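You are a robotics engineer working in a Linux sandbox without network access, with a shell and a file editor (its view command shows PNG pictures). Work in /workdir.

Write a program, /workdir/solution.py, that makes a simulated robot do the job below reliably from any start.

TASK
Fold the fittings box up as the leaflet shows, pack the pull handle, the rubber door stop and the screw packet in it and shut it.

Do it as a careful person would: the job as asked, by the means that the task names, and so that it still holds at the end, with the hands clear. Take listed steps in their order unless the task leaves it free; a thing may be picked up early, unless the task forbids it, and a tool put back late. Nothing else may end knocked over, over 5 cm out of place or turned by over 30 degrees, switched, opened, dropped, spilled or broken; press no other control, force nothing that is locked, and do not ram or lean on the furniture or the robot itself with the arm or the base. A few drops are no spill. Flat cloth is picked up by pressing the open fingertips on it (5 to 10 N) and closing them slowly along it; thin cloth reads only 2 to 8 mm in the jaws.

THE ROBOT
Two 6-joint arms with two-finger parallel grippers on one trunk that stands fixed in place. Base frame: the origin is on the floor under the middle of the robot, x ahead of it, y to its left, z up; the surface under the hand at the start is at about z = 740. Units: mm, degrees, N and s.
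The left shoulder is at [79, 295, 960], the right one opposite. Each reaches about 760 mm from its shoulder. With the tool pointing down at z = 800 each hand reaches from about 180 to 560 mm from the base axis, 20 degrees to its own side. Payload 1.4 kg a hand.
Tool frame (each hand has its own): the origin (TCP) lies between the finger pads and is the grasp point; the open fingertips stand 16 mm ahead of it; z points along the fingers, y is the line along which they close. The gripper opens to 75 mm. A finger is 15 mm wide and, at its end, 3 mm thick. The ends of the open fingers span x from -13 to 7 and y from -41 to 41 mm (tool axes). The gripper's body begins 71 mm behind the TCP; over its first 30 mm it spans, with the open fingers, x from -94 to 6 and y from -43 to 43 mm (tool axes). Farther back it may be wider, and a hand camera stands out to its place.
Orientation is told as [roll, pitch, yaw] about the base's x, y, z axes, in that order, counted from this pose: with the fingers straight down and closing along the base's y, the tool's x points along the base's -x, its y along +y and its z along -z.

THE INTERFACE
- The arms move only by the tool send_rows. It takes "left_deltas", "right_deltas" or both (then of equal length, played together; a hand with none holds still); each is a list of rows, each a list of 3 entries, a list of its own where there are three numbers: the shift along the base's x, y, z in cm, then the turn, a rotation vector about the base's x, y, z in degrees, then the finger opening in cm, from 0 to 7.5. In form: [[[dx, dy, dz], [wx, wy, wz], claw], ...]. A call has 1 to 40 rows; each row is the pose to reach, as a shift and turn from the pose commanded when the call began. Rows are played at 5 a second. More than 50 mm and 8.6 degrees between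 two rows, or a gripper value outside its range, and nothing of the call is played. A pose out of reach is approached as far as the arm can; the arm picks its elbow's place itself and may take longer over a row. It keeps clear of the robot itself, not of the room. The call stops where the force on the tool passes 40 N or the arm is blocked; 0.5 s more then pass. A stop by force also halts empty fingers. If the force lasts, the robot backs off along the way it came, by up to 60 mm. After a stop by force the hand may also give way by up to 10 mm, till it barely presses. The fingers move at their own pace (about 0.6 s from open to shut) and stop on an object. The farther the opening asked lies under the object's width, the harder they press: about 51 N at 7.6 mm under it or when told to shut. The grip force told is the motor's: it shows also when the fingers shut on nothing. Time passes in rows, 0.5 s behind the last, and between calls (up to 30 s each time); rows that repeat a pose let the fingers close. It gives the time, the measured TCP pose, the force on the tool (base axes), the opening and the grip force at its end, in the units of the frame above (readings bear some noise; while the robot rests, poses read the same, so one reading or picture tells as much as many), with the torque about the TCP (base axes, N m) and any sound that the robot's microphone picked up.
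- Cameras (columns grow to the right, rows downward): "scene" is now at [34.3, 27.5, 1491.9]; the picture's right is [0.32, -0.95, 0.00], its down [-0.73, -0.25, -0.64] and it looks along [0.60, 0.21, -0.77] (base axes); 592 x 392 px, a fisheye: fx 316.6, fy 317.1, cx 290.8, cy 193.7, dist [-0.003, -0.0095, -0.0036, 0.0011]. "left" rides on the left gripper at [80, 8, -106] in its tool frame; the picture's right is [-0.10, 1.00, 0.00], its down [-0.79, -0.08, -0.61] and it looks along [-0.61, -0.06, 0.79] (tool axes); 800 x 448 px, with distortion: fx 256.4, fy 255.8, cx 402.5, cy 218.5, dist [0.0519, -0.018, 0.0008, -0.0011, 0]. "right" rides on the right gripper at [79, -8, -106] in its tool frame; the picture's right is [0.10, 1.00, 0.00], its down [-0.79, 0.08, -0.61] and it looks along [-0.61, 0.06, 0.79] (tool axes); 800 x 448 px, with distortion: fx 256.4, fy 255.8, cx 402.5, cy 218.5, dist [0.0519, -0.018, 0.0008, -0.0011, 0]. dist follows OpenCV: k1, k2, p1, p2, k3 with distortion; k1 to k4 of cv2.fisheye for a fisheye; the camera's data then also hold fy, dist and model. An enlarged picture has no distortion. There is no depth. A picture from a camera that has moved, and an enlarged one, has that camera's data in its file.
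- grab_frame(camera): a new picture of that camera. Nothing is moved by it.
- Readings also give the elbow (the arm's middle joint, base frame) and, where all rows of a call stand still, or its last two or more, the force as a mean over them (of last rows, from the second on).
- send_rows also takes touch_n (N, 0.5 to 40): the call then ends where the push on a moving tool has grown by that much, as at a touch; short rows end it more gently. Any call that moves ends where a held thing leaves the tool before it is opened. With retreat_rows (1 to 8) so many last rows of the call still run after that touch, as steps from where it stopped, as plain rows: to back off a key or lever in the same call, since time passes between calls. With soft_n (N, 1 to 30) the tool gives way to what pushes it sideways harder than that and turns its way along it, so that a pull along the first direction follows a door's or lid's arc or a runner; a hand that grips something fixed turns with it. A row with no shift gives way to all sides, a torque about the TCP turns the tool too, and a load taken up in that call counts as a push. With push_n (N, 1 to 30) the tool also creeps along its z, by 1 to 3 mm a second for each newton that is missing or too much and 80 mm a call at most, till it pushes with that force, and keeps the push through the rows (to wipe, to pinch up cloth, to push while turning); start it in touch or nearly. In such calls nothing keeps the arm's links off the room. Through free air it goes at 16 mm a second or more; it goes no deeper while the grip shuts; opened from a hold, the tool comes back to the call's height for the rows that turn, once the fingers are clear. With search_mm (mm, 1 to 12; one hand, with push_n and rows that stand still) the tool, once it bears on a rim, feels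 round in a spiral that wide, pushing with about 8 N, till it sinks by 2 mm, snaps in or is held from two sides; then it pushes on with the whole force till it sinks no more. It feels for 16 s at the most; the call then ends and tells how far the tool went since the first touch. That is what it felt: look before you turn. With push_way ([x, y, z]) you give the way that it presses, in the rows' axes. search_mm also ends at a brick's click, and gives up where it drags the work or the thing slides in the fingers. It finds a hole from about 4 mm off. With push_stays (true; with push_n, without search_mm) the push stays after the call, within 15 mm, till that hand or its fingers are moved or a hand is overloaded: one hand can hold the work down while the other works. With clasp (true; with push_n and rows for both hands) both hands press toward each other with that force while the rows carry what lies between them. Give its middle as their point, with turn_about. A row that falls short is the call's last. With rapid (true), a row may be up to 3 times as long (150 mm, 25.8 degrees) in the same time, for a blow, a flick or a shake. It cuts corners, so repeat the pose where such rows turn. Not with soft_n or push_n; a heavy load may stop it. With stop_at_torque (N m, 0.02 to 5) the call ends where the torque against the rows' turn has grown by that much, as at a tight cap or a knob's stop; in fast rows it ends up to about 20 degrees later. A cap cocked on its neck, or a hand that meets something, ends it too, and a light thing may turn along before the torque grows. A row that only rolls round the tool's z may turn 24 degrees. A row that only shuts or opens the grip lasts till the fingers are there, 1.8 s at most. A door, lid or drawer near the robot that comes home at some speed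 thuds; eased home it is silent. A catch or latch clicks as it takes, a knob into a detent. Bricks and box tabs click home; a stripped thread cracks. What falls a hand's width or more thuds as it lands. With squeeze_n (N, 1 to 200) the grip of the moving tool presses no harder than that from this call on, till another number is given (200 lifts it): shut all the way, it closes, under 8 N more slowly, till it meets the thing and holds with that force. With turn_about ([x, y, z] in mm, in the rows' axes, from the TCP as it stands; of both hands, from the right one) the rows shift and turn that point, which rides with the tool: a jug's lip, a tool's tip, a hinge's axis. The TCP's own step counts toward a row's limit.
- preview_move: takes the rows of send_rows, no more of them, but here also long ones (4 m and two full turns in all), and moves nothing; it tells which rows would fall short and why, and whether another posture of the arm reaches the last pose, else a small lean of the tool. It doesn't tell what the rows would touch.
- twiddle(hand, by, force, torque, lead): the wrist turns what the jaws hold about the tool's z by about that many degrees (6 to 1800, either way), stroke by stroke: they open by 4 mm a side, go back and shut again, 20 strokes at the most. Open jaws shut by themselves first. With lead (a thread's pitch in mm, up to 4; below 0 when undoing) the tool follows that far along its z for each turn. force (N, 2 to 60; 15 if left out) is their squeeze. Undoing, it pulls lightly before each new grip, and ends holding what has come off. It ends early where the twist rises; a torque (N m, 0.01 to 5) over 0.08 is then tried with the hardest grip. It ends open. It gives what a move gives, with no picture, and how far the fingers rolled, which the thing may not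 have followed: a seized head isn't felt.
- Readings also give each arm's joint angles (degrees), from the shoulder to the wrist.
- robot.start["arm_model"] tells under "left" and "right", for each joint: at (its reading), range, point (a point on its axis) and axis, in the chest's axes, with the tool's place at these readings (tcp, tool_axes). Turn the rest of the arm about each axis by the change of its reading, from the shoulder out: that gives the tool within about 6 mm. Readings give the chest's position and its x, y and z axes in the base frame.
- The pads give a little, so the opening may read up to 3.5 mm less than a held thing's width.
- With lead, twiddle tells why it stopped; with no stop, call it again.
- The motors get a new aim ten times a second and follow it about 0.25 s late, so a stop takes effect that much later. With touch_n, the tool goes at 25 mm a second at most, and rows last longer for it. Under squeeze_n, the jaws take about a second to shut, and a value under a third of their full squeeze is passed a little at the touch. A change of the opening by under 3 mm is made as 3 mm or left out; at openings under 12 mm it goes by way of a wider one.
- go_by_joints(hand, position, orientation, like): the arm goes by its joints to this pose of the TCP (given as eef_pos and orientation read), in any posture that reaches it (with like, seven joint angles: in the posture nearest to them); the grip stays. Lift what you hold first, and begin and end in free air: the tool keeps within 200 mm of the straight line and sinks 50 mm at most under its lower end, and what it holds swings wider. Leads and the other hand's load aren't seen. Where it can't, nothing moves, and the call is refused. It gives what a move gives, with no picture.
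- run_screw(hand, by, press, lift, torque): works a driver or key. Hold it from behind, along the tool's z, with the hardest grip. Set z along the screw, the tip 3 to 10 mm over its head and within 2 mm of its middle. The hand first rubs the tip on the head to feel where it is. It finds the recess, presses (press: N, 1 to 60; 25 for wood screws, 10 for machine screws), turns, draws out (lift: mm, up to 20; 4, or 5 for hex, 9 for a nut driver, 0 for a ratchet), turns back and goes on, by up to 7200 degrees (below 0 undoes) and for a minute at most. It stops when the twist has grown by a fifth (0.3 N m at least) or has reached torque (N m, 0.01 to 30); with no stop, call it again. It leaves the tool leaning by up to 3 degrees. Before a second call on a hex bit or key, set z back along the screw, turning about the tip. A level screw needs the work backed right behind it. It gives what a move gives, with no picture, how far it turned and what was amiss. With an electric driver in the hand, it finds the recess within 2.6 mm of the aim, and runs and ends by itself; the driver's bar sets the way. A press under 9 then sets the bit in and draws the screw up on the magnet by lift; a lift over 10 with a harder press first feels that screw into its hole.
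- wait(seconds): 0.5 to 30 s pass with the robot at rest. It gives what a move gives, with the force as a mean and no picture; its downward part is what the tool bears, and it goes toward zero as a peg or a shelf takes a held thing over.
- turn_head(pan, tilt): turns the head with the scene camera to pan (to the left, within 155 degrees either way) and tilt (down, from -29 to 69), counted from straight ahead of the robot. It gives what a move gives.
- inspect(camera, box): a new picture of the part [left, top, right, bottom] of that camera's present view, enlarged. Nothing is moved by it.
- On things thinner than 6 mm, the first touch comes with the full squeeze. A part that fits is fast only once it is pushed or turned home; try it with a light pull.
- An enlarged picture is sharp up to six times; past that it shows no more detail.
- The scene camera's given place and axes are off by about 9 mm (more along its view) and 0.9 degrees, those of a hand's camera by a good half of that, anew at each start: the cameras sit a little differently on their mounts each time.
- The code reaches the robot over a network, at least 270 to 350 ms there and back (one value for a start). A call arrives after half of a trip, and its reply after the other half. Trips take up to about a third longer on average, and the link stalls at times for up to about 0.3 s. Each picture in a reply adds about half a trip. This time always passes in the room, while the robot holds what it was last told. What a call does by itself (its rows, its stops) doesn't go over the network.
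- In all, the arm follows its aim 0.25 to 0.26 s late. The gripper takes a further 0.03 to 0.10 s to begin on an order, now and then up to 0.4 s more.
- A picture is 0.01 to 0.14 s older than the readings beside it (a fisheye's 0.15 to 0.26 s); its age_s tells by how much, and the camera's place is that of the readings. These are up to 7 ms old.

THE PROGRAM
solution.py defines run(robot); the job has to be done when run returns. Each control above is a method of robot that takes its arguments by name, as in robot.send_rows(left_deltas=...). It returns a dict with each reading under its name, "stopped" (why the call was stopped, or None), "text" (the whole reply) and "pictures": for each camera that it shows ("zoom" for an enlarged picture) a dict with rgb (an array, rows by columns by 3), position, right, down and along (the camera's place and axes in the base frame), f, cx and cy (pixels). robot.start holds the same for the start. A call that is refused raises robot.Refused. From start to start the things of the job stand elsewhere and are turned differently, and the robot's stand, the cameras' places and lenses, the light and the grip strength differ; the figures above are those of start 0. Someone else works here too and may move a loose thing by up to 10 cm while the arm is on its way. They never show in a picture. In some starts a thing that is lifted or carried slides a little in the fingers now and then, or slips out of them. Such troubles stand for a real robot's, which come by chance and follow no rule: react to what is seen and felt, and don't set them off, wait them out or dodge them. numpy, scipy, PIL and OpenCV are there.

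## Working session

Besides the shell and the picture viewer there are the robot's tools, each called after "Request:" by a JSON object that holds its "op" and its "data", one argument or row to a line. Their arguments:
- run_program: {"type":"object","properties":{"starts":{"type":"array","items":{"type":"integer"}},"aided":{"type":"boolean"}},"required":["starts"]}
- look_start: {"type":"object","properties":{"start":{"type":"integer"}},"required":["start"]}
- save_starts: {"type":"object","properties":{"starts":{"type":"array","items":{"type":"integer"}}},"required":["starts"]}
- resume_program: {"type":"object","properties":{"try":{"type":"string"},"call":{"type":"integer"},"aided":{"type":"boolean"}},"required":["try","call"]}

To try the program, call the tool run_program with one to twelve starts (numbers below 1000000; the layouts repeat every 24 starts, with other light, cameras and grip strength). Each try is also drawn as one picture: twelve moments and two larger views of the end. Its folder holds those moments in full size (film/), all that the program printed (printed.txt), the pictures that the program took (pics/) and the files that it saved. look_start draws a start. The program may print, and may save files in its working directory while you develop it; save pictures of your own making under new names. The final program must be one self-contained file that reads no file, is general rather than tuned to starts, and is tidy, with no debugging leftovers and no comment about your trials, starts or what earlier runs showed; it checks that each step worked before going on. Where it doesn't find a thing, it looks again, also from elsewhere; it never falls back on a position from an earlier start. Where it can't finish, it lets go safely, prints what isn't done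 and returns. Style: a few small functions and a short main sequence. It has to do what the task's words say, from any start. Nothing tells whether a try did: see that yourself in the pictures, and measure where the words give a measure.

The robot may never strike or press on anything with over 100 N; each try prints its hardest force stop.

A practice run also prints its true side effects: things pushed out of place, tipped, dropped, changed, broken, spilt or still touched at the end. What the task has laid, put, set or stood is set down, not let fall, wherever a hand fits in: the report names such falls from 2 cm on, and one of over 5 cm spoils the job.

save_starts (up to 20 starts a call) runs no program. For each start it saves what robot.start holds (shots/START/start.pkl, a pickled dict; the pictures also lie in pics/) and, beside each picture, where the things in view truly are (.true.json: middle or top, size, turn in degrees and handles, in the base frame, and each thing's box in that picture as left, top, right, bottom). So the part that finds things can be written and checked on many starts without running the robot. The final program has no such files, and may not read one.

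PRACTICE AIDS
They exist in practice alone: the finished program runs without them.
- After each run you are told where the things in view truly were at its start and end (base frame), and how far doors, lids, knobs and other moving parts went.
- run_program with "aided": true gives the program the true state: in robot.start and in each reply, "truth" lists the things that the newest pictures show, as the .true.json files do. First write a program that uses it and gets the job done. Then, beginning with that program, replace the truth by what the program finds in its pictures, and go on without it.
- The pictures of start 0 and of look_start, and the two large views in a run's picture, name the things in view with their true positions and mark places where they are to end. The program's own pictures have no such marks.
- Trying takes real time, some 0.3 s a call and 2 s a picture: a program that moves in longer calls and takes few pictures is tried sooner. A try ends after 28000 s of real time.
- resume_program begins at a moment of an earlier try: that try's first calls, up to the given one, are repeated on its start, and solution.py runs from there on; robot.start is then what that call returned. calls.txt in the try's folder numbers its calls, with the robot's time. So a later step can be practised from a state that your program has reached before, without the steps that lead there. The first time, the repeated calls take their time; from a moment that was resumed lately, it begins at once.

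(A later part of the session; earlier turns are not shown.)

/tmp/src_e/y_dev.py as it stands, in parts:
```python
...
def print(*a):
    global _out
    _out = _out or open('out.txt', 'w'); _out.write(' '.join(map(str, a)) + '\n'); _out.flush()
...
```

Request:
{"op": "run_program", "data": {
  "starts": [264,265,266,267,268,269,270,272,273,275,276,281]
}}

```text
start 264: the program ran to its end; ended at 975 s after 357 calls; force stops 0; side effects: none; picture: runs/099_start264/film.png
truly, at the start (base frame, mm): fittings box middle [345.0, -37.0, 741.0], turned 20.0 degrees; pull handle middle [533.0, 265.0, 750.0], turned -34.0 degrees; fittings box inside top [344.0, -36.0, 743.0], turned 20.0 degrees; rubber door stop middle [571.0, 407.0, 750.0], turned -9.0 degrees; screw packet middle [680.0, -237.0, 750.0], turned -61.0 degrees; hanger screw middle [370.0, 503.0, 762.0], turned 0.0 degrees; fittings box left side middle [226.0, -81.0, 741.0], turned to 0.0 degrees (shut 90.0, open 0.0); hanger screw middle [370.0, 528.0, 762.0], turned 0.0 degrees; electric cross screwdriver middle [484.0, 520.0, 899.0], turned -90.0 degrees; hanger screw middle [370.0, 553.0, 762.0], turned 0.0 degrees; hanger screw middle [370.0, 578.0, 762.0], turned 0.0 degrees; screw block middle [370.0, 540.0, 750.0], turned -90.0 degrees; fittings box left back ear middle [192.0, 14.0, 741.0], turned to 0.0 degrees (shut 90.0, open 0.0); way bar (green end pushed in: it drives in; red: o middle [479.0, 520.0, 848.0], slid to 5.0 (shut -5.0, open 5.0); fittings box left front ear middle [262.0, -177.0, 741.0], turned to -0.0 degrees (shut 90.0, open 0.0); fittings box back wall middle [310.0, 58.0, 741.0], turned to -0.0 degrees (shut 90.0, open 0.0)
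truly, at the end (base frame, mm): fittings box middle [396.0, -89.0, 741.0], turned 1.0 degrees; rubber door stop middle [333.0, -100.0, 753.0], turned -23.0 degrees; electric cross screwdriver middle [484.0, 520.0, 899.0], turned -90.0 degrees; screw block middle [370.0, 540.0, 750.0], turned -90.0 degrees; way bar (green end pushed in: it drives in; red: o middle [479.0, 520.0, 848.0], slid to 5.0 (shut -5.0, open 5.0); electric cross screwdriver shaft middle [485.0, 520.0, 795.0], turned to -0.0 degrees (shut 0.0, open 360.0); tool block middle [485.0, 520.0, 775.0], turned -90.0 degrees; nylon wheel middle [300.0, 780.0, 745.0], turned -90.0 degrees; fittings box wall top middle [397.0, -163.0, 791.0], turned to 87.5 degrees (shut 90.0, open 0.0); fittings box front wall middle [397.0, -166.0, 766.0], turned to 89.4 degrees (shut 90.0, open 0.0); fittings box inner wall middle [397.0, -159.0, 767.0], turned to 91.6 degrees (shut 90.0, open 0.0); fittings box lid flap middle [396.0, -154.0, 764.0], turned to 84.6 degrees (shut 90.0, open 0.0)
truly, parts that move: fittings box left side turns from 90 (shut) to 0 (open) degrees: 0 at the start, 0 to 137.9 on the way, 89.7 at the end; fittings box left back ear turns from 90 (shut) to 0 (open) degrees: 0 at the start, -6.5 to 164 on the way, 89.5 at the end; way bar (green end pushed in: it drives in; red: o slides from -5 (shut) to 5 (open) mm: 5 at the start, 5 to 5 on the way, 5 at the end; fittings box left front ear turns from 90 (shut) to 0 (open) degrees: -0 at the start, -6.5 to 138.5 on the way, 89.6 at the end; fittings box back wall turns from 90 (shut) to 0 (open) degrees: -0 at the start, -0.1 to 90.5 on the way, 87.6 at the end; electric cross screwdriver shaft turns from 0 (shut) to 360 (open) degrees: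 -0 at the start, -0 to -0 on the way, -0 at the end; fittings box lid flap turns from 90 (shut) to 0 (open) degrees: 0 at the start, 0 to 104.1 on the way, 84.6 at the end; fittings box lid turns from 90 (shut) to 0 (open) degrees: -0 at the start, -0 to 95.1 on the way, 95.1 at the end

start 265: the program ran to its end; ended at 959 s after 344 calls; force stops 0; side effects: none; picture: runs/099_start265/film.png
truly, at the start (base frame, mm): fittings box middle [489.0, -105.0, 741.0], turned 2.0 degrees; pull handle middle [587.0, 306.0, 750.0], turned -35.0 degrees; fittings box inside top [489.0, -104.0, 743.0], turned 2.0 degrees; rubber door stop middle [446.0, 262.0, 750.0], turned -62.0 degrees; screw packet middle [679.0, -95.0, 750.0], turned 38.0 degrees; fittings box left side middle [363.0, -110.0, 741.0], turned to 0.0 degrees (shut 90.0, open 0.0); fittings box left back ear middle [360.0, -9.0, 741.0], turned to 0.0 degrees (shut 90.0, open 0.0); fittings box left front ear middle [367.0, -212.0, 741.0], turned to -0.0 degrees (shut 90.0, open 0.0); fittings box left lid wing middle [367.0, 91.0, 741.0], turned to 0.0 degrees (shut 90.0, open 0.0); fittings box back wall middle [486.0, -4.0, 741.0], turned to -0.0 degrees (shut 90.0, open 0.0); fittings box front wall middle [493.0, -207.0, 741.0], turned to -0.0 degrees (shut 90.0, open 0.0); fittings box lid middle [482.0, 92.0, 741.0], turned to 0.0 degrees (shut 90.0, open 0.0); fittings box lid flap middle [479.0, 183.0, 741.0], turned to 0.0 degrees (shut 90.0, open 0.0); fittings box wall top middle [494.0, -235.0, 741.0], turned to -0.0 degrees (shut 90.0, open 0.0); fittings box inner wall middle [495.0, -262.0, 741.0], turned to -0.0 degrees (shut 90.0, open 0.0); fittings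 box right side middle [615.0, -101.0, 741.0], turned to 0.0 degrees (shut 90.0, open 0.0)
truly, at the end (base frame, mm): fittings box middle [392.0, -114.0, 741.0], turned -2.0 degrees; rubber door stop middle [331.0, -120.0, 753.0], turned -64.0 degrees; hanger screw middle [470.0, 478.0, 762.0], turned 0.0 degrees; hanger screw middle [470.0, 453.0, 762.0], turned 0.0 degrees; hanger screw middle [470.0, 503.0, 762.0], turned 0.0 degrees; hanger screw middle [470.0, 528.0, 762.0], turned 0.0 degrees; screw block middle [470.0, 490.0, 750.0], turned -90.0 degrees; electric cross screwdriver middle [584.0, 470.0, 899.0], turned -90.0 degrees; way bar (green end pushed in: it drives in; red: o middle [579.0, 470.0, 848.0], slid to 5.0 (shut -5.0, open 5.0); fittings box wall top middle [390.0, -188.0, 791.0], turned to 88.3 degrees (shut 90.0, open 0.0); fittings box front wall middle [390.0, -191.0, 766.0], turned to 89.4 degrees (shut 90.0, open 0.0); nylon wheel middle [400.0, 730.0, 745.0], turned -90.0 degrees; fittings box inner wall middle [390.0, -184.0, 767.0], turned to 90.9 degrees (shut 90.0, open 0.0); fittings box lid flap middle [390.0, -179.0, 764.0], turned to 84.9 degrees (shut 90.0, open 0.0); electric cross screwdriver shaft middle [585.0, 470.0, 795.0], turned to -0.0 degrees (shut 0.0, open 360.0); tool block middle [585.0, 470.0, 775.0], turned -90.0 degrees
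truly, parts that move: fittings box left side turns from 90 (shut) to 0 (open) degrees: 0 at the start, 0 to 135.9 on the way, 89.6 at the end; fittings box left back ear turns from 90 (shut) to 0 (open) degrees: 0 at the start, -2.7 to 166.1 on the way, 89.6 at the end; fittings box left front ear turns from 90 (shut) to 0 (open) degrees: -0 at the start, -2.7 to 139.4 on the way, 89.6 at the end; fittings box left lid wing turns from 90 (shut) to 0 (open) degrees: 0 at the start, 0 to 167.8 on the way, 88.2 at the end; fittings box back wall turns from 90 (shut) to 0 (open) degrees: -0 at the start, -0.1 to 90.6 on the way, 87.6 at the end; fittings box front wall turns from 90 (shut) to 0 (open) degrees: -0 at the start, -0.1 to 91.9 on the way, 89.4 at the end; fittings box lid turns from 90 (shut) to 0 (open) degrees: 0 at the start, -0.1 to 94.8 on the way, 94.8 at the end; fittings box lid flap turns from 90 (shut) to 0 (open) degrees: 0 at the start, 0 to 108.4 on the way, 84.9 at the end

start 266: the program ran to its end; ended at 1003 s after 352 calls; force stops 0; side effects: none; picture: runs/099_start266/film.png
truly, at the start (base frame, mm): fittings box middle [345.0, 123.0, 741.0], turned 153.0 degrees; pull handle middle [246.0, 372.0, 750.0], turned 102.0 degrees; fittings box inside top [344.0, 121.0, 743.0], turned 153.0 degrees; rubber door stop middle [517.0, 322.0, 750.0], turned 25.0 degrees; screw packet middle [452.0, -214.0, 750.0], turned -142.0 degrees; fittings box lid middle [254.0, -52.0, 741.0], turned to 0.0 degrees (shut 90.0, open 0.0); fittings box right front ear middle [279.0, 272.0, 741.0], turned to -0.0 degrees (shut 90.0, open 0.0); fittings box back wall middle [298.0, 33.0, 741.0], turned to -0.0 degrees (shut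 90.0, open 0.0); fittings box inner wall middle [416.0, 262.0, 741.0], turned to -0.0 degrees (shut 90.0, open 0.0); fittings box right lid wing middle [150.0, -2.0, 741.0], turned to 0.0 degrees (shut 90.0, open 0.0); fittings box wall top middle [404.0, 238.0, 741.0], turned to -0.0 degrees (shut 90.0, open 0.0); fittings box left lid wing middle [356.0, -108.0, 741.0], turned to 0.0 degrees (shut 90.0, open 0.0); fittings box lid flap middle [212.0, -134.0, 741.0], turned to 0.0 degrees (shut 90.0, open 0.0); fittings box front wall middle [391.0, 213.0, 741.0], turned to -0.0 degrees (shut 90.0, open 0.0); fittings box right back ear middle [186.0, 91.0, 741.0], turned to 0.0 degrees (shut 90.0, open 0.0); fittings box left back ear middle [410.0, -24.0, 741.0], turned to 0.0 degrees (shut 90.0, open 0.0)
truly, at the end (base frame, mm): fittings box middle [390.0, 91.0, 741.0], turned -180.0 degrees; rubber door stop middle [328.0, 110.0, 753.0], turned 26.0 degrees; electric cross screwdriver middle [434.0, 570.0, 899.0], turned -90.0 degrees; screw block middle [320.0, 590.0, 750.0], turned -90.0 degrees; tool block middle [435.0, 570.0, 775.0], turned -90.0 degrees; hub cap middle [250.0, 705.0, 745.0], turned 0.0 degrees; fittings box wall top middle [390.0, 165.0, 791.0], turned to 86.9 degrees (shut 90.0, open 0.0); fittings box front wall middle [390.0, 168.0, 766.0], turned to 89.4 degrees (shut 90.0, open 0.0); fittings box inner wall middle [390.0, 161.0, 767.0], turned to 92.3 degrees (shut 90.0, open 0.0); fittings box lid flap middle [390.0, 156.0, 764.0], turned to 84.6 degrees (shut 90.0, open 0.0)
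truly, parts that move: fittings box lid turns from 90 (shut) to 0 (open) degrees: 0 at the start, -0.3 to 95.1 on the way, 95.1 at the end; fittings box right front ear turns from 90 (shut) to 0 (open) degrees: -0 at the start, -7.1 to 139.9 on the way, 89.6 at the end; fittings box back wall turns from 90 (shut) to 0 (open) degrees: -0 at the start, -0.1 to 90.5 on the way, 87.6 at the end; fittings box inner wall turns from 90 (shut) to 0 (open) degrees: -0 at the start, -0 to 111.3 on the way, 92.3 at the end; fittings box right lid wing turns from 90 (shut) to 0 (open) degrees: 0 at the start, 0 to 167.8 on the way, 89.2 at the end; fittings box wall top turns from 90 (shut) to 0 (open) degrees: -0 at the start, -0.1 to 87 on the way, 86.9 at the end; fittings box left lid wing turns from 90 (shut) to 0 (open) degrees: 0 at the start, 0 to 167.4 on the way, 89 at the end; fittings box lid flap turns from 90 (shut) to 0 (open) degrees: 0 at the start, 0 to 101.8 on the way, 84.6 at the end

start 267: the program ran to its end; ended at 1075 s after 387 calls; force stops 0; side effects: none; picture: runs/099_start267/film.png
truly, at the start (base frame, mm): fittings box middle [422.0, -105.0, 741.0], turned -169.0 degrees; pull handle middle [515.0, 173.0, 750.0], turned -90.0 degrees; fittings box inside top [422.0, -107.0, 743.0], turned -169.0 degrees; rubber door stop middle [348.0, 220.0, 750.0], turned -158.0 degrees; screw packet middle [745.0, -393.0, 750.0], turned 98.0 degrees; fittings box right back ear middle [318.0, -228.0, 741.0], turned to 0.0 degrees (shut 90.0, open 0.0); fittings box back wall middle [442.0, -204.0, 741.0], turned to -0.0 degrees (shut 90.0, open 0.0); fittings box right lid wing middle [348.0, -324.0, 741.0], turned to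 0.0 degrees (shut 90.0, open 0.0); fittings box lid middle [461.0, -298.0, 741.0], turned to 0.0 degrees (shut 90.0, open 0.0); fittings box right side middle [298.0, -130.0, 741.0], turned to 0.0 degrees (shut 90.0, open 0.0); fittings box right front ear middle [278.0, -29.0, 741.0], turned to -0.0 degrees (shut 90.0, open 0.0); fittings box lid flap middle [479.0, -388.0, 741.0], turned to 0.0 degrees (shut 90.0, open 0.0); fittings box inner wall middle [391.0, 49.0, 741.0], turned to 0.0 degrees (shut 90.0, open 0.0); fittings box left back ear middle [565.0, -179.0, 741.0], turned to 0.0 degrees (shut 90.0, open 0.0); fittings box left lid wing middle [575.0, -279.0, 741.0], turned to 0.0 degrees (shut 90.0, open 0.0); fittings box wall top middle [396.0, 22.0, 741.0], turned to -0.0 degrees (shut 90.0, open 0.0)
truly, at the end (base frame, mm): fittings box middle [391.0, 94.0, 741.0], turned -177.0 degrees; pull handle middle [395.0, 60.0, 753.0], turned 3.0 degrees; rubber door stop middle [328.0, 106.0, 753.0], turned -155.0 degrees; hub cap middle [400.0, 605.0, 745.0], turned 0.0 degrees; hanger screw middle [470.0, 453.0, 762.0], turned 0.0 degrees; screw block middle [470.0, 490.0, 750.0], turned -90.0 degrees; hub cap middle [400.0, 660.0, 745.0], turned 0.0 degrees; electric cross screwdriver middle [584.0, 470.0, 899.0], turned -90.0 degrees; way bar (green end pushed in: it drives in; red: o middle [579.0, 470.0, 848.0], slid to 5.0 (shut -5.0, open 5.0); fittings box wall top middle [387.0, 167.0, 791.0], turned to 88.7 degrees (shut 90.0, open 0.0); nylon wheel middle [400.0, 730.0, 745.0], turned -90.0 degrees; fittings box front wall middle [387.0, 171.0, 766.0], turned to 89.4 degrees (shut 90.0, open 0.0); fittings box inner wall middle [387.0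, 163.0, 767.0], turned to 90.4 degrees (shut 90.0, open 0.0); fittings box lid flap middle [387.0, 159.0, 764.0], turned to 84.6 degrees (shut 90.0, open 0.0); electric cross screwdriver shaft middle [585.0, 470.0, 795.0], turned to -0.0 degrees (shut 0.0, open 360.0); tool block middle [585.0, 470.0, 775.0], turned -90.0 degrees
truly, parts that move: fittings box right back ear turns from 90 (shut) to 0 (open) degrees: 0 at the start, -1.3 to 163.9 on the way, 89.5 at the end; fittings box back wall turns from 90 (shut) to 0 (open) degrees: -0 at the start, -0.1 to 90.5 on the way, 87.6 at the end; fittings box right lid wing turns from 90 (shut) to 0 (open) degrees: 0 at the start, 0 to 172 on the way, 90.5 at the end; fittings box lid turns from 90 (shut) to 0 (open) degrees: 0 at the start, -0.1 to 95.1 on the way, 95.1 at the end; fittings box right side turns from 90 (shut) to 0 (open) degrees: 0 at the start, 0 to 135.5 on the way, 89.7 at the end; fittings box right front ear turns from 90 (shut) to 0 (open) degrees: -0 at the start, -1.3 to 139.8 on the way, 89.6 at the end; fittings box lid flap turns from 90 (shut) to 0 (open) degrees: 0 at the start, 0 to 111.4 on the way, 84.6 at the end; fittings box inner wall turns from 90 (shut) to 0 (open) degrees: 0 at the start, -0.1 to 107.8 on the way, 90.4 at the end

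start 268: the program ran to its end; ended at 912 s after 322 calls; force stops 0; side effects: none; picture: runs/099_start268/film.png
truly, at the start (base frame, mm): fittings box middle [369.0, 29.0, 741.0], turned 156.0 degrees; pull handle middle [519.0, 348.0, 750.0], turned -47.0 degrees; fittings box inside top [368.0, 28.0, 743.0], turned 156.0 degrees; rubber door stop middle [329.0, 322.0, 750.0], turned -165.0 degrees; screw packet middle [448.0, -376.0, 750.0], turned -45.0 degrees; fittings box right front ear middle [296.0, 174.0, 741.0], turned to -0.0 degrees (shut 90.0, open 0.0); fittings box inner wall middle [433.0, 172.0, 741.0], turned to -0.0 degrees (shut 90.0, open 0.0); fittings box wall top middle [422.0, 147.0, 741.0], turned to -0.0 degrees (shut 90.0, open 0.0); fittings box front wall middle [410.0, 121.0, 741.0], turned to -0.0 degrees (shut 90.0, open 0.0); fittings box back wall middle [327.0, -63.0, 741.0], turned to -0.0 degrees (shut 90.0, open 0.0); fittings box right back ear middle [213.0, -11.0, 741.0], turned to 0.0 degrees (shut 90.0, open 0.0); fittings box right side middle [254.0, 81.0, 741.0], turned to 0.0 degrees (shut 90.0, open 0.0); fittings box right lid wing middle [181.0, -106.0, 741.0], turned to 0.0 degrees (shut 90.0, open 0.0); fittings box lid middle [288.0, -151.0, 741.0], turned to 0.0 degrees (shut 90.0, open 0.0); electric cross screwdriver middle [484.0, 470.0, 899.0], turned -90.0 degrees; hanger screw middle [370.0, 453.0, 762.0], turned 0.0 degrees
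truly, at the end (base frame, mm): fittings box middle [387.0, 85.0, 741.0], turned 179.0 degrees; pull handle middle [377.0, 50.0, 753.0], turned -1.0 degrees; rubber door stop middle [326.0, 105.0, 753.0], turned 179.0 degrees; hanger screw middle [370.0, 478.0, 762.0], turned 0.0 degrees; hanger screw middle [370.0, 503.0, 762.0], turned 0.0 degrees; electric cross screwdriver middle [484.0, 470.0, 899.0], turned -90.0 degrees; hanger screw middle [370.0, 528.0, 762.0], turned 0.0 degrees; screw block middle [370.0, 490.0, 750.0], turned -90.0 degrees; hub cap middle [300.0, 605.0, 745.0], turned 0.0 degrees; hub cap middle [300.0, 660.0, 745.0], turned 0.0 degrees; tool block middle [485.0, 470.0, 775.0], turned -90.0 degrees; nylon wheel middle [300.0, 730.0, 745.0], turned -90.0 degrees; fittings box right front ear middle [315.0, 160.0, 766.0], turned to 89.6 degrees (shut 90.0, open 0.0); fittings box wall top middle [388.0, 159.0, 791.0], turned to 87.4 degrees (shut 90.0, open 0.0); fittings box front wall middle [388.0, 162.0, 766.0], turned to 89.4 degrees (shut 90.0, open 0.0); fittings box inner wall middle [388.0, 155.0, 767.0], turned to 91.8 degrees (shut 90.0, open 0.0)
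truly, parts that move: fittings box right front ear turns from 90 (shut) to 0 (open) degrees: -0 at the start, -4.2 to 141.5 on the way, 89.6 at the end; fittings box inner wall turns from 90 (shut) to 0 (open) degrees: -0 at the start, -0.1 to 109.1 on the way, 91.8 at the end; fittings box wall top turns from 90 (shut) to 0 (open) degrees: -0 at the start, -0.2 to 97.6 on the way, 87.4 at the end; fittings box front wall turns from 90 (shut) to 0 (open) degrees: -0 at the start, -0.1 to 91.5 on the way, 89.4 at the end; fittings box back wall turns from 90 (shut) to 0 (open) degrees: -0 at the start, -0.1 to 90.5 on the way, 87.6 at the end; fittings box right back ear turns from 90 (shut) to 0 (open) degrees: 0 at the start, -4.2 to 164.2 on the way, 89.6 at the end; fittings box right side turns from 90 (shut) to 0 (open) degrees: 0 at the start, 0 to 137 on the way, 89.7 at the end; fittings box right lid wing turns from 90 (shut) to 0 (open) degrees: 0 at the start, 0 to 167.2 on the way, 89.9 at the end

start 269: the program ran to its end; ended at 971 s after 349 calls; force stops 0; side effects: none; picture: runs/099_start269/film.png
truly, at the start (base frame, mm): fittings box middle [455.0, -45.0, 741.0], turned -22.0 degrees; pull handle middle [651.0, 240.0, 750.0], turned 128.0 degrees; fittings box inside top [456.0, -44.0, 743.0], turned -22.0 degrees; rubber door stop middle [505.0, 334.0, 750.0], turned 179.0 degrees; screw packet middle [641.0, -370.0, 750.0], turned 121.0 degrees; fittings box inner wall middle [396.0, -190.0, 741.0], turned to -0.0 degrees (shut 90.0, open 0.0); fittings box wall top middle [406.0, -165.0, 741.0], turned to -0.0 degrees (shut 90.0, open 0.0); fittings box front wall middle [417.0, -139.0, 741.0], turned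 to -0.0 degrees (shut 90.0, open 0.0); fittings box left front ear middle [300.0, -92.0, 741.0], turned to -0.0 degrees (shut 90.0, open 0.0); fittings box left back ear middle [377.0, 96.0, 741.0], turned to 0.0 degrees (shut 90.0, open 0.0); fittings box left side middle [338.0, 3.0, 741.0], turned to 0.0 degrees (shut 90.0, open 0.0); fittings box right front ear middle [533.0, -188.0, 741.0], turned to -0.0 degrees (shut 90.0, open 0.0); fittings box left lid wing middle [424.0, 184.0, 741.0], turned to 0.0 degrees (shut 90.0, open 0.0); fittings box right side middle [572.0, -93.0, 741.0], turned to 0.0 degrees (shut 90.0, open 0.0); fittings box back wall middle [494.0, 48.0, 741.0], turned to -0.0 degrees (shut 90.0, open 0.0); fittings box lid middle [530.0, 137.0, 741.0], turned to 0.0 degrees (shut 90.0, open 0.0)
truly, at the end (base frame, mm): fittings box middle [376.0, -95.0, 741.0], turned -2.0 degrees; rubber door stop middle [320.0, -99.0, 753.0], turned -168.0 degrees; screw packet middle [395.0, -113.0, 753.0], turned 177.0 degrees; hanger screw middle [470.0, 478.0, 762.0], turned 0.0 degrees; hanger screw middle [470.0, 453.0, 762.0], turned 0.0 degrees; screw block middle [470.0, 490.0, 750.0], turned -90.0 degrees; electric cross screwdriver middle [584.0, 470.0, 899.0], turned -90.0 degrees; way bar (green end pushed in: it drives in; red: o middle [579.0, 470.0, 848.0], slid to 5.0 (shut -5.0, open 5.0); fittings box wall top middle [373.0, -168.0, 791.0], turned to 87.7 degrees (shut 90.0, open 0.0); fittings box front wall middle [373.0, -172.0, 766.0], turned to 89.4 degrees (shut 90.0, open 0.0); nylon wheel middle [400.0, 730.0, 745.0], turned -90.0 degrees; fittings box inner wall middle [374.0, -165.0, 767.0], turned to 91.4 degrees (shut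 90.0, open 0.0); fittings box lid flap middle [374.0, -160.0, 764.0], turned to 84.6 degrees (shut 90.0, open 0.0); electric cross screwdriver shaft middle [585.0, 470.0, 795.0], turned to -0.0 degrees (shut 0.0, open 360.0); tool block middle [585.0, 470.0, 775.0], turned -90.0 degrees
truly, parts that move: fittings box inner wall turns from 90 (shut) to 0 (open) degrees: -0 at the start, -0 to 109.1 on the way, 91.4 at the end; fittings box wall top turns from 90 (shut) to 0 (open) degrees: -0 at the start, -0 to 97.6 on the way, 87.7 at the end; fittings box front wall turns from 90 (shut) to 0 (open) degrees: -0 at the start, -0.1 to 91.5 on the way, 89.4 at the end; fittings box left front ear turns from 90 (shut) to 0 (open) degrees: -0 at the start, -1.8 to 139.7 on the way, 89.6 at the end; fittings box left back ear turns from 90 (shut) to 0 (open) degrees: 0 at the start, -1.8 to 163.8 on the way, 89.6 at the end; fittings box left side turns from 90 (shut) to 0 (open) degrees: 0 at the start, 0 to 135.6 on the way, 89.7 at the end; fittings box right front ear turns from 90 (shut) to 0 (open) degrees: -0 at the start, -1.8 to 141.6 on the way, 89.6 at the end; fittings box left lid wing turns from 90 (shut) to 0 (open) degrees: 0 at the start, 0 to 167.1 on the way, 88.7 at the end

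start 270: the program ran to its end; ended at 1029 s after 368 calls; force stops 0; side effects: none; picture: runs/099_start270/film.png
truly, at the start (base frame, mm): fittings box middle [443.0, -149.0, 741.0], turned -4.0 degrees; pull handle middle [544.0, 216.0, 750.0], turned -77.0 degrees; fittings box inside top [443.0, -147.0, 743.0], turned -4.0 degrees; rubber door stop middle [256.0, 159.0, 750.0], turned -69.0 degrees; screw packet middle [472.0, -443.0, 750.0], turned -23.0 degrees; fittings box left front ear middle [310.0, -242.0, 741.0], turned to -0.0 degrees (shut 90.0, open 0.0); fittings box left side middle [317.0, -140.0, 741.0], turned to 0.0 degrees (shut 90.0, open 0.0); fittings box front wall middle [436.0, -250.0, 741.0], turned to -0.0 degrees (shut 90.0, open 0.0); fittings box wall top middle [434.0, -278.0, 741.0], turned to -0.0 degrees (shut 90.0, open 0.0); fittings box inner wall middle [432.0, -305.0, 741.0], turned to -0.0 degrees (shut 90.0, open 0.0); fittings box left back ear middle [325.0, -40.0, 741.0], turned to 0.0 degrees (shut 90.0, open 0.0); fittings box left lid wing middle [342.0, 59.0, 741.0], turned to 0.0 degrees (shut 90.0, open 0.0); fittings box back wall middle [450.0, -48.0, 741.0], turned to -0.0 degrees (shut 90.0, open 0.0); fittings box right front ear middle [562.0, -260.0, 741.0], turned to -0.0 degrees (shut 90.0, open 0.0); fittings box right side middle [569.0, -158.0, 741.0], turned to 0.0 degrees (shut 90.0, open 0.0); fittings box lid middle [457.0, 48.0, 741.0], turned to 0.0 degrees (shut 90.0, open 0.0)
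truly, at the end (base frame, mm): fittings box middle [400.0, -116.0, 741.0], turned -1.0 degrees; rubber door stop middle [336.0, -125.0, 753.0], turned -11.0 degrees; electric cross screwdriver middle [484.0, 420.0, 899.0], turned -90.0 degrees; screw block middle [370.0, 440.0, 750.0], turned -90.0 degrees; nylon wheel middle [300.0, 680.0, 745.0], turned -90.0 degrees; tool block middle [485.0, 420.0, 775.0], turned -90.0 degrees; nylon wheel middle [300.0, 755.0, 745.0], turned -90.0 degrees; fittings box wall top middle [398.0, -190.0, 791.0], turned to 87.8 degrees (shut 90.0, open 0.0); fittings box front wall middle [398.0, -193.0, 766.0], turned to 89.4 degrees (shut 90.0, open 0.0); fittings box inner wall middle [398.0, -186.0, 767.0], turned to 91.3 degrees (shut 90.0, open 0.0); fittings box lid flap middle [398.0, -182.0, 764.0], turned to 84.7 degrees (shut 90.0, open 0.0); fittings box left side middle [298.0, -114.0, 766.0], turned to 89.7 degrees (shut 90.0, open 0.0); fittings box left lid wing middle [302.0, -109.0, 768.0], turned to 87.9 degrees (shut 90.0, open 0.0)
truly, parts that move: fittings box left front ear turns from 90 (shut) to 0 (open) degrees: -0 at the start, -5.9 to 138.5 on the way, 89.6 at the end; fittings box left side turns from 90 (shut) to 0 (open) degrees: 0 at the start, 0 to 137.5 on the way, 89.7 at the end; fittings box front wall turns from 90 (shut) to 0 (open) degrees: -0 at the start, -0.1 to 90.5 on the way, 89.4 at the end; fittings box wall top turns from 90 (shut) to 0 (open) degrees: -0 at the start, -0 to 88 on the way, 87.8 at the end; fittings box inner wall turns from 90 (shut) to 0 (open) degrees: -0 at the start, -0 to 112.4 on the way, 91.3 at the end; fittings box left back ear turns from 90 (shut) to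 0 (open) degrees: 0 at the start, -5.9 to 166.2 on the way, 90.2 at the end; fittings box left lid wing turns from 90 (shut) to 0 (open) degrees: 0 at the start, 0 to 167.5 on the way, 87.9 at the end; fittings box back wall turns from 90 (shut) to 0 (open) degrees: -0 at the start, -0.1 to 90.5 on the way, 87.6 at the end

start 272: the program ran to its end; ended at 922 s after 327 calls; force stops 0; side effects: none; picture: runs/099_start272/film.png
truly, at the start (base frame, mm): fittings box middle [398.0, -134.0, 741.0], turned -16.0 degrees; pull handle middle [604.0, 216.0, 750.0], turned 54.0 degrees; fittings box inside top [398.0, -132.0, 743.0], turned -16.0 degrees; rubber door stop middle [358.0, 370.0, 750.0], turned -144.0 degrees; screw packet middle [543.0, -359.0, 750.0], turned -170.0 degrees; fittings box left lid wing middle [340.0, 91.0, 741.0], turned to 0.0 degrees (shut 90.0, open 0.0); fittings box left side middle [276.0, -99.0, 741.0], turned to 0.0 degrees (shut 90.0, open 0.0); fittings box left front ear middle [249.0, -198.0, 741.0], turned to -0.0 degrees (shut 90.0, open 0.0); fittings box left back ear middle [303.0, -3.0, 741.0], turned to 0.0 degrees (shut 90.0, open 0.0); fittings box front wall middle [370.0, -231.0, 741.0], turned to -0.0 degrees (shut 90.0, open 0.0); fittings box lid middle [451.0, 56.0, 741.0], turned to 0.0 degrees (shut 90.0, open 0.0); fittings box wall top middle [363.0, -258.0, 741.0], turned to -0.0 degrees (shut 90.0, open 0.0); fittings box back wall middle [425.0, -36.0, 741.0], turned to -0.0 degrees (shut 90.0, open 0.0); fittings box lid flap middle [476.0, 145.0, 741.0], turned to 0.0 degrees (shut 90.0, open 0.0); fittings box inner wall middle [355.0, -284.0, 741.0], turned to -0.0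 degrees (shut 90.0, open 0.0); fittings box right side middle [519.0, -168.0, 741.0], turned to 0.0 degrees (shut 90.0, open 0.0)
truly, at the end (base frame, mm): fittings box middle [405.0, -96.0, 741.0], turned -1.0 degrees; rubber door stop middle [350.0, -105.0, 753.0], turned -141.0 degrees; hanger screw middle [420.0, 478.0, 762.0], turned 0.0 degrees; hanger screw middle [420.0, 503.0, 762.0], turned 0.0 degrees; hanger screw middle [420.0, 528.0, 762.0], turned 0.0 degrees; hub cap middle [350.0, 605.0, 745.0], turned 0.0 degrees; screw block middle [420.0, 490.0, 750.0], turned -90.0 degrees; electric cross screwdriver middle [534.0, 470.0, 899.0], turned -90.0 degrees; electric cross screwdriver shaft middle [535.0, 470.0, 795.0], turned to -0.0 degrees (shut 0.0, open 360.0); tool block middle [535.0, 470.0, 775.0], turned -90.0 degrees; fittings box wall top middle [404.0, -170.0, 790.0], turned to 91.4 degrees (shut 90.0, open 0.0); fittings box front wall middle [404.0, -173.0, 766.0], turned to 89.4 degrees (shut 90.0, open 0.0); fittings box inner wall middle [404.0, -166.0, 766.0], turned to 87.8 degrees (shut 90.0, open 0.0); fittings box lid flap middle [404.0, -162.0, 764.0], turned to 84.6 degrees (shut 90.0, open 0.0); nylon wheel middle [350.0, 805.0, 745.0], turned -90.0 degrees
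truly, parts that move: fittings box left lid wing turns from 90 (shut) to 0 (open) degrees: 0 at the start, 0 to 168.6 on the way, 88.1 at the end; fittings box left side turns from 90 (shut) to 0 (open) degrees: 0 at the start, 0 to 138.3 on the way, 89.7 at the end; fittings box left front ear turns from 90 (shut) to 0 (open) degrees: -0 at the start, -6.8 to 139.2 on the way, 89.6 at the end; fittings box left back ear turns from 90 (shut) to 0 (open) degrees: 0 at the start, -6.8 to 163.8 on the way, 89.4 at the end; fittings box front wall turns from 90 (shut) to 0 (open) degrees: -0 at the start, -0.1 to 91.6 on the way, 89.4 at the end; fittings box lid turns from 90 (shut) to 0 (open) degrees: 0 at the start, 0 to 94.9 on the way, 94.9 at the end; fittings box wall top turns from 90 (shut) to 0 (open) degrees: -0 at the start, -0.2 to 96 on the way, 91.4 at the end; fittings box back wall turns from 90 (shut) to 0 (open) degrees: -0 at the start, -0.4 to 90.5 on the way, 87.6 at the end

start 273: the program ran to its end; ended at 917 s after 329 calls; force stops 0; side effects: none; picture: runs/099_start273/film.png
truly, at the start (base frame, mm): fittings box middle [441.0, -26.0, 741.0], turned 14.0 degrees; pull handle middle [314.0, 316.0, 750.0], turned 60.0 degrees; fittings box inside top [440.0, -24.0, 743.0], turned 14.0 degrees; rubber door stop middle [454.0, 457.0, 750.0], turned -16.0 degrees; screw packet middle [500.0, -251.0, 750.0], turned 124.0 degrees; fittings box left side middle [318.0, -57.0, 741.0], turned to 0.0 degrees (shut 90.0, open 0.0); fittings box lid flap middle [370.0, 254.0, 741.0], turned to 0.0 degrees (shut 90.0, open 0.0); fittings box left front ear middle [344.0, -156.0, 741.0], turned to -0.0 degrees (shut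 90.0, open 0.0); fittings box lid middle [392.0, 165.0, 741.0], turned to 0.0 degrees (shut 90.0, open 0.0); fittings box left back ear middle [294.0, 41.0, 741.0], turned to 0.0 degrees (shut 90.0, open 0.0); fittings box front wall middle [466.0, -124.0, 741.0], turned to -0.0 degrees (shut 90.0, open 0.0); fittings box right lid wing middle [503.0, 197.0, 741.0], turned to 0.0 degrees (shut 90.0, open 0.0); fittings box wall top middle [472.0, -151.0, 741.0], turned to -0.0 degrees (shut 90.0, open 0.0); fittings box left lid wing middle [279.0, 140.0, 741.0], turned to 0.0 degrees (shut 90.0, open 0.0); fittings box back wall middle [416.0, 72.0, 741.0], turned to -0.0 degrees (shut 90.0, open 0.0); fittings box inner wall middle [479.0, -178.0, 741.0], turned to -0.0 degrees (shut 90.0, open 0.0)
truly, at the end (base frame, mm): fittings box middle [386.0, -92.0, 741.0], turned 1.0 degrees; rubber door stop middle [327.0, -102.0, 753.0], turned 0.0 degrees; hanger screw middle [420.0, 553.0, 762.0], turned 0.0 degrees; hanger screw middle [420.0, 578.0, 762.0], turned 0.0 degrees; hanger screw middle [420.0, 603.0, 762.0], turned 0.0 degrees; screw block middle [420.0, 590.0, 750.0], turned -90.0 degrees; electric cross screwdriver middle [534.0, 570.0, 899.0], turned -90.0 degrees; hanger screw middle [420.0, 628.0, 762.0], turned 0.0 degrees; way bar (green end pushed in: it drives in; red: o middle [529.0, 570.0, 848.0], slid to 5.0 (shut -5.0, open 5.0); electric cross screwdriver shaft middle [535.0, 570.0, 795.0], turned to -0.0 degrees (shut 0.0, open 360.0); fittings box wall top middle [387.0, -165.0, 791.0], turned to 87.9 degrees (shut 90.0, open 0.0); tool block middle [535.0, 570.0, 775.0], turned -90.0 degrees; fittings box front wall middle [387.0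, -169.0, 766.0], turned to 89.4 degrees (shut 90.0, open 0.0); fittings box inner wall middle [387.0, -161.0, 767.0], turned to 91.3 degrees (shut 90.0, open 0.0); fittings box lid flap middle [387.0, -157.0, 764.0], turned to 84.9 degrees (shut 90.0, open 0.0); fittings box left side middle [284.0, -93.0, 766.0], turned to 89.6 degrees (shut 90.0, open 0.0)
truly, parts that move: fittings box left side turns from 90 (shut) to 0 (open) degrees: 0 at the start, 0 to 137.6 on the way, 89.6 at the end; fittings box lid flap turns from 90 (shut) to 0 (open) degrees: 0 at the start, 0 to 107.6 on the way, 84.9 at the end; fittings box left front ear turns from 90 (shut) to 0 (open) degrees: -0 at the start, -5.3 to 139.8 on the way, 89.6 at the end; fittings box lid turns from 90 (shut) to 0 (open) degrees: 0 at the start, -0.1 to 94.8 on the way, 94.8 at the end; fittings box left back ear turns from 90 (shut) to 0 (open) degrees: 0 at the start, -5.3 to 164.1 on the way, 89.5 at the end; fittings box front wall turns from 90 (shut) to 0 (open) degrees: -0 at the start, -0.1 to 90.6 on the way, 89.4 at the end; fittings box right lid wing turns from 90 (shut) to 0 (open) degrees: 0 at the start, 0 to 172 on the way, 89.8 at the end; fittings box wall top turns from 90 (shut) to 0 (open) degrees: -0 at the start, -0 to 87.9 on the way, 87.9 at the end

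start 275: the program ran to its end; ended at 992 s after 348 calls; force stops 0; side effects: none; picture: runs/099_start275/film.png
truly, at the start (base frame, mm): fittings box middle [296.0, 37.0, 741.0], turned 13.0 degrees; pull handle middle [593.0, 356.0, 750.0], turned -10.0 degrees; fittings box inside top [296.0, 38.0, 743.0], turned 13.0 degrees; rubber door stop middle [417.0, 352.0, 750.0], turned -99.0 degrees; screw packet middle [410.0, -292.0, 750.0], turned 19.0 degrees; fittings box lid middle [251.0, 229.0, 741.0], turned to 0.0 degrees (shut 90.0, open 0.0); fittings box right lid wing middle [363.0, 258.0, 741.0], turned to 0.0 degrees (shut 90.0, open 0.0); fittings box lid flap middle [230.0, 318.0, 741.0], turned to 0.0 degrees (shut 90.0, open 0.0); fittings box front wall middle [319.0, -62.0, 741.0], turned to -0.0 degrees (shut 90.0, open 0.0); fittings box wall top middle [326.0, -89.0, 741.0], turned to -0.0 degrees (shut 90.0, open 0.0); fittings box left front ear middle [197.0, -92.0, 741.0], turned to -0.0 degrees (shut 90.0, open 0.0); fittings box inner wall middle [332.0, -116.0, 741.0], turned to -0.0 degrees (shut 90.0, open 0.0); fittings box back wall middle [273.0, 135.0, 741.0], turned to -0.0 degrees (shut 90.0, open 0.0); fittings box left side middle [173.0, 8.0, 741.0], turned to 0.0 degrees (shut 90.0, open 0.0); fittings box right back ear middle [396.0, 164.0, 741.0], turned to 0.0 degrees (shut 90.0, open 0.0); fittings box left lid wing middle [138.0, 205.0, 741.0], turned to 0.0 degrees (shut 90.0, open 0.0)
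truly, at the end (base frame, mm): fittings box middle [393.0, -85.0, 741.0], turned 0.0 degrees; rubber door stop middle [328.0, -94.0, 753.0], turned -116.0 degrees; electric cross screwdriver middle [434.0, 520.0, 899.0], turned -90.0 degrees; hanger screw middle [320.0, 503.0, 762.0], turned 0.0 degrees; hanger screw middle [320.0, 528.0, 762.0], turned 0.0 degrees; way bar (green end pushed in: it drives in; red: o middle [429.0, 520.0, 848.0], slid to 5.0 (shut -5.0, open 5.0); screw block middle [320.0, 540.0, 750.0], turned -90.0 degrees; electric cross screwdriver shaft middle [435.0, 520.0, 795.0], turned to -0.0 degrees (shut 0.0, open 360.0); hub cap middle [250.0, 655.0, 745.0], turned 0.0 degrees; tool block middle [435.0, 520.0, 775.0], turned -90.0 degrees; hub cap middle [250.0, 710.0, 745.0], turned 0.0 degrees; fittings box wall top middle [392.0, -159.0, 791.0], turned to 88.3 degrees (shut 90.0, open 0.0); fittings box front wall middle [392.0, -162.0, 766.0], turned to 89.4 degrees (shut 90.0, open 0.0); fittings box inner wall middle [392.0, -155.0, 767.0], turned to 90.8 degrees (shut 90.0, open 0.0); fittings box lid flap middle [392.0, -151.0, 764.0], turned to 84.9 degrees (shut 90.0, open 0.0)
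truly, parts that move: fittings box lid turns from 90 (shut) to 0 (open) degrees: 0 at the start, 0 to 94.8 on the way, 94.8 at the end; fittings box right lid wing turns from 90 (shut) to 0 (open) degrees: 0 at the start, 0 to 167 on the way, 89.5 at the end; fittings box lid flap turns from 90 (shut) to 0 (open) degrees: 0 at the start, 0 to 107.7 on the way, 84.9 at the end; fittings box front wall turns from 90 (shut) to 0 (open) degrees: -0 at the start, -0.1 to 92.6 on the way, 89.4 at the end; fittings box wall top turns from 90 (shut) to 0 (open) degrees: -0 at the start, -0 to 97.8 on the way, 88.3 at the end; fittings box left front ear turns from 90 (shut) to 0 (open) degrees: -0 at the start, -4.9 to 140.2 on the way, 89.6 at the end; fittings box inner wall turns from 90 (shut) to 0 (open) degrees: -0 at the start, -0.1 to 105.2 on the way, 90.8 at the end; fittings box back wall turns from 90 (shut) to 0 (open) degrees: -0 at the start, -0.1 to 90.5 on the way, 87.6 at the end

start 276: the program ran to its end; ended at 914 s after 332 calls; force stops 0; side effects: none; picture: runs/099_start276/film.png
truly, at the start (base frame, mm): fittings box middle [447.0, -42.0, 741.0], turned 2.0 degrees; pull handle middle [635.0, 328.0, 750.0], turned 116.0 degrees; fittings box inside top [447.0, -41.0, 743.0], turned 2.0 degrees; rubber door stop middle [421.0, 350.0, 750.0], turned -3.0 degrees; screw packet middle [433.0, -299.0, 750.0], turned 149.0 degrees; fittings box left side middle [321.0, -47.0, 741.0], turned to 0.0 degrees (shut 90.0, open 0.0); fittings box left front ear middle [325.0, -149.0, 741.0], turned to -0.0 degrees (shut 90.0, open 0.0); fittings box left lid wing middle [324.0, 153.0, 741.0], turned to 0.0 degrees (shut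 90.0, open 0.0); fittings box lid flap middle [436.0, 246.0, 741.0], turned to 0.0 degrees (shut 90.0, open 0.0); fittings box lid middle [440.0, 155.0, 741.0], turned to 0.0 degrees (shut 90.0, open 0.0); fittings box left back ear middle [317.0, 54.0, 741.0], turned to 0.0 degrees (shut 90.0, open 0.0); fittings box front wall middle [451.0, -144.0, 741.0], turned to -0.0 degrees (shut 90.0, open 0.0); fittings box wall top middle [452.0, -171.0, 741.0], turned to -0.0 degrees (shut 90.0, open 0.0); fittings box back wall middle [443.0, 59.0, 741.0], turned to -0.0 degrees (shut 90.0, open 0.0); fittings box inner wall middle [453.0, -199.0, 741.0], turned to -0.0 degrees (shut 90.0, open 0.0); fittings box right lid wing middle [555.0, 162.0, 741.0], turned to 0.0 degrees (shut 90.0, open 0.0)
truly, at the end (base frame, mm): fittings box middle [402.0, -102.0, 741.0], turned -2.0 degrees; rubber door stop middle [343.0, -105.0, 753.0], turned -19.0 degrees; hanger screw middle [420.0, 503.0, 762.0], turned 0.0 degrees; hanger screw middle [420.0, 528.0, 762.0], turned 0.0 degrees; hanger screw middle [420.0, 553.0, 762.0], turned 0.0 degrees; electric cross screwdriver middle [534.0, 520.0, 899.0], turned -90.0 degrees; hanger screw middle [420.0, 578.0, 762.0], turned 0.0 degrees; screw block middle [420.0, 540.0, 750.0], turned -90.0 degrees; tool block middle [535.0, 520.0, 775.0], turned -90.0 degrees; fittings box wall top middle [400.0, -175.0, 791.0], turned to 86.7 degrees (shut 90.0, open 0.0); fittings box front wall middle [400.0, -178.0, 766.0], turned to 89.4 degrees (shut 90.0, open 0.0); nylon wheel middle [350.0, 780.0, 745.0], turned -90.0 degrees; fittings box inner wall middle [400.0, -171.0, 767.0], turned to 92.4 degrees (shut 90.0, open 0.0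); fittings box lid flap middle [400.0, -167.0, 764.0], turned to 84.6 degrees (shut 90.0, open 0.0)
truly, parts that move: fittings box left side turns from 90 (shut) to 0 (open) degrees: 0 at the start, 0 to 136.9 on the way, 89.7 at the end; fittings box left front ear turns from 90 (shut) to 0 (open) degrees: -0 at the start, -3.9 to 139.9 on the way, 89.6 at the end; fittings box left lid wing turns from 90 (shut) to 0 (open) degrees: 0 at the start, 0 to 168.6 on the way, 87.9 at the end; fittings box lid flap turns from 90 (shut) to 0 (open) degrees: 0 at the start, 0 to 101 on the way, 84.6 at the end; fittings box lid turns from 90 (shut) to 0 (open) degrees: 0 at the start, -0.2 to 95.1 on the way, 95.1 at the end; fittings box left back ear turns from 90 (shut) to 0 (open) degrees: 0 at the start, -3.9 to 162.6 on the way, 89.6 at the end; fittings box front wall turns from 90 (shut) to 0 (open) degrees: -0 at the start, -0.1 to 90.5 on the way, 89.4 at the end; fittings box wall top turns from 90 (shut) to 0 (open) degrees: -0 at the start, -0.3 to 87.4 on the way, 86.7 at the end

start 281: the program ran to its end; ended at 970 s after 350 calls; force stops 0; side effects: none; picture: runs/099_start281/film.png
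truly, at the start (base frame, mm): fittings box middle [441.0, -1.0, 741.0], turned 2.0 degrees; pull handle middle [502.0, 387.0, 750.0], turned -7.0 degrees; fittings box inside top [441.0, 1.0, 743.0], turned 2.0 degrees; rubber door stop middle [602.0, 300.0, 750.0], turned -16.0 degrees; screw packet middle [683.0, -268.0, 750.0], turned 134.0 degrees; fittings box left front ear middle [320.0, -109.0, 741.0], turned to -0.0 degrees (shut 90.0, open 0.0); fittings box lid middle [433.0, 196.0, 741.0], turned to 0.0 degrees (shut 90.0, open 0.0); fittings box left lid wing middle [317.0, 194.0, 741.0], turned to 0.0 degrees (shut 90.0, open 0.0); fittings box left side middle [315.0, -6.0, 741.0], turned to 0.0 degrees (shut 90.0, open 0.0); fittings box lid flap middle [429.0, 288.0, 741.0], turned to 0.0 degrees (shut 90.0, open 0.0); fittings box back wall middle [437.0, 100.0, 741.0], turned to -0.0 degrees (shut 90.0, open 0.0); fittings box left back ear middle [311.0, 94.0, 741.0], turned to 0.0 degrees (shut 90.0, open 0.0); fittings box front wall middle [445.0, -102.0, 741.0], turned to -0.0 degrees (shut 90.0, open 0.0); fittings box wall top middle [447.0, -130.0, 741.0], turned to -0.0 degrees (shut 90.0, open 0.0); fittings box inner wall middle [448.0, -157.0, 741.0], turned to -0.0 degrees (shut 90.0, open 0.0); fittings box right lid wing middle [548.0, 204.0, 741.0], turned to 0.0 degrees (shut 90.0, open 0.0)
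truly, at the end (base frame, mm): fittings box middle [391.0, -112.0, 741.0], turned -3.0 degrees; fittings box inside top [391.0, -110.0, 743.0], turned -3.0 degrees; rubber door stop middle [328.0, -113.0, 753.0], turned -48.0 degrees; screw block middle [470.0, 590.0, 750.0], turned -90.0 degrees; electric cross screwdriver middle [584.0, 570.0, 899.0], turned -90.0 degrees; way bar (green end pushed in: it drives in; red: o middle [579.0, 570.0, 848.0], slid to 5.0 (shut -5.0, open 5.0); fittings box wall top middle [387.0, -185.0, 791.0], turned to 88.6 degrees (shut 90.0, open 0.0); fittings box front wall middle [386.0, -188.0, 766.0], turned to 89.4 degrees (shut 90.0, open 0.0); fittings box inner wall middle [387.0, -181.0, 767.0], turned to 90.5 degrees (shut 90.0, open 0.0); fittings box lid flap middle [387.0, -177.0, 764.0], turned to 84.6 degrees (shut 90.0, open 0.0); electric cross screwdriver shaft middle [585.0, 570.0, 795.0], turned to -0.0 degrees (shut 0.0, open 360.0); tool block middle [585.0, 570.0, 775.0], turned -90.0 degrees; fittings box left side middle [290.0, -106.0, 766.0], turned to 89.7 degrees (shut 90.0, open 0.0)
truly, parts that move: fittings box left front ear turns from 90 (shut) to 0 (open) degrees: -0 at the start, -6.5 to 140 on the way, 89.6 at the end; fittings box lid turns from 90 (shut) to 0 (open) degrees: 0 at the start, 0 to 95.1 on the way, 95 at the end; fittings box left lid wing turns from 90 (shut) to 0 (open) degrees: 0 at the start, 0 to 172 on the way, 91.9 at the end; fittings box left side turns from 90 (shut) to 0 (open) degrees: 0 at the start, 0 to 137.9 on the way, 89.7 at the end; fittings box lid flap turns from 90 (shut) to 0 (open) degrees: 0 at the start, 0 to 108.2 on the way, 84.6 at the end; fittings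 box back wall turns from 90 (shut) to 0 (open) degrees: -0 at the start, -0.1 to 90.6 on the way, 87.6 at the end; fittings box left back ear turns from 90 (shut) to 0 (open) degrees: 0 at the start, -6.5 to 163.1 on the way, 89.5 at the end; fittings box front wall turns from 90 (shut) to 0 (open) degrees: -0 at the start, -0.1 to 90.5 on the way, 89.4 at the end
```

```bash
cd /workdir && cmp solution.py /tmp/final_e.py && echo same && wc -l solution.py && cat ends.py && ls -d */ | tail -20
```

```text
same
1684 solution.py
"""ends.py run... : for each try, the program's own picture after packing and its last one"""
import glob,sys,cv2,numpy as np,json
from PIL import Image
ims=[]
for d in sorted(sum((glob.glob(f'runs/{r}_start*') for r in sys.argv[1:]),[])):
    Z=sorted(glob.glob(d+'/pics/*_zoom.png')); print(d[5:],open(d+'/printed.txt').read()[-300:].strip() or '-',end='; ')
    for f in Z[-2:]:
        im=np.array(Image.open(f).convert('RGB')); c=json.load(open(f[:-3]+'json')); b=im[...,0].astype(int)-im[...,2]
        P=lambda p:(lambda r:np.array([c['cx']+c['f']*r@c['right']/(r@c['along']),c['cy']+c['f']*r@c['down']/(r@c['along'])]))(np.subtract(p,c['position']))
        m=-1 if int(d.split('start')[1])%24 in (2,3,4,10,13,15,16,18,21) else 1
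        x,y=P((400,-85*m,765)); h=int(c['f']*150/850)
        t=cv2.resize(cv2.getRectSubPix(im,(2*h,2*h),(float(x),float(y))),(230,230),interpolation=cv2.INTER_AREA); cv2.putText(t,d.split('start')[1],(3,16),0,.55,(255,255,0),2); ims.append(t)
ims+=[ims[0]*0]*(-len(ims)%6)
Image.fromarray(np.vstack([np.hstack(ims[k:k+6]) for k in range(0,len(ims),6)])).save('m.png')
__pycache__/
dev/
pics/
runs/
shots/
src/
start0/
```

```bash
cd /workdir && python3 ends.py 098 099 && python3 -c "
from PIL import Image
print(Image.open('m.png').size)"
```

```text
098_start261 -; 098_start285 -; 099_start264 -; 099_start265 -; 099_start266 -; 099_start267 -; 099_start268 -; 099_start269 -; 099_start270 -; 099_start272 -; 099_start273 -; 099_start275 -; 099_start276 -; 099_start281 -; (1380, 1150)
```

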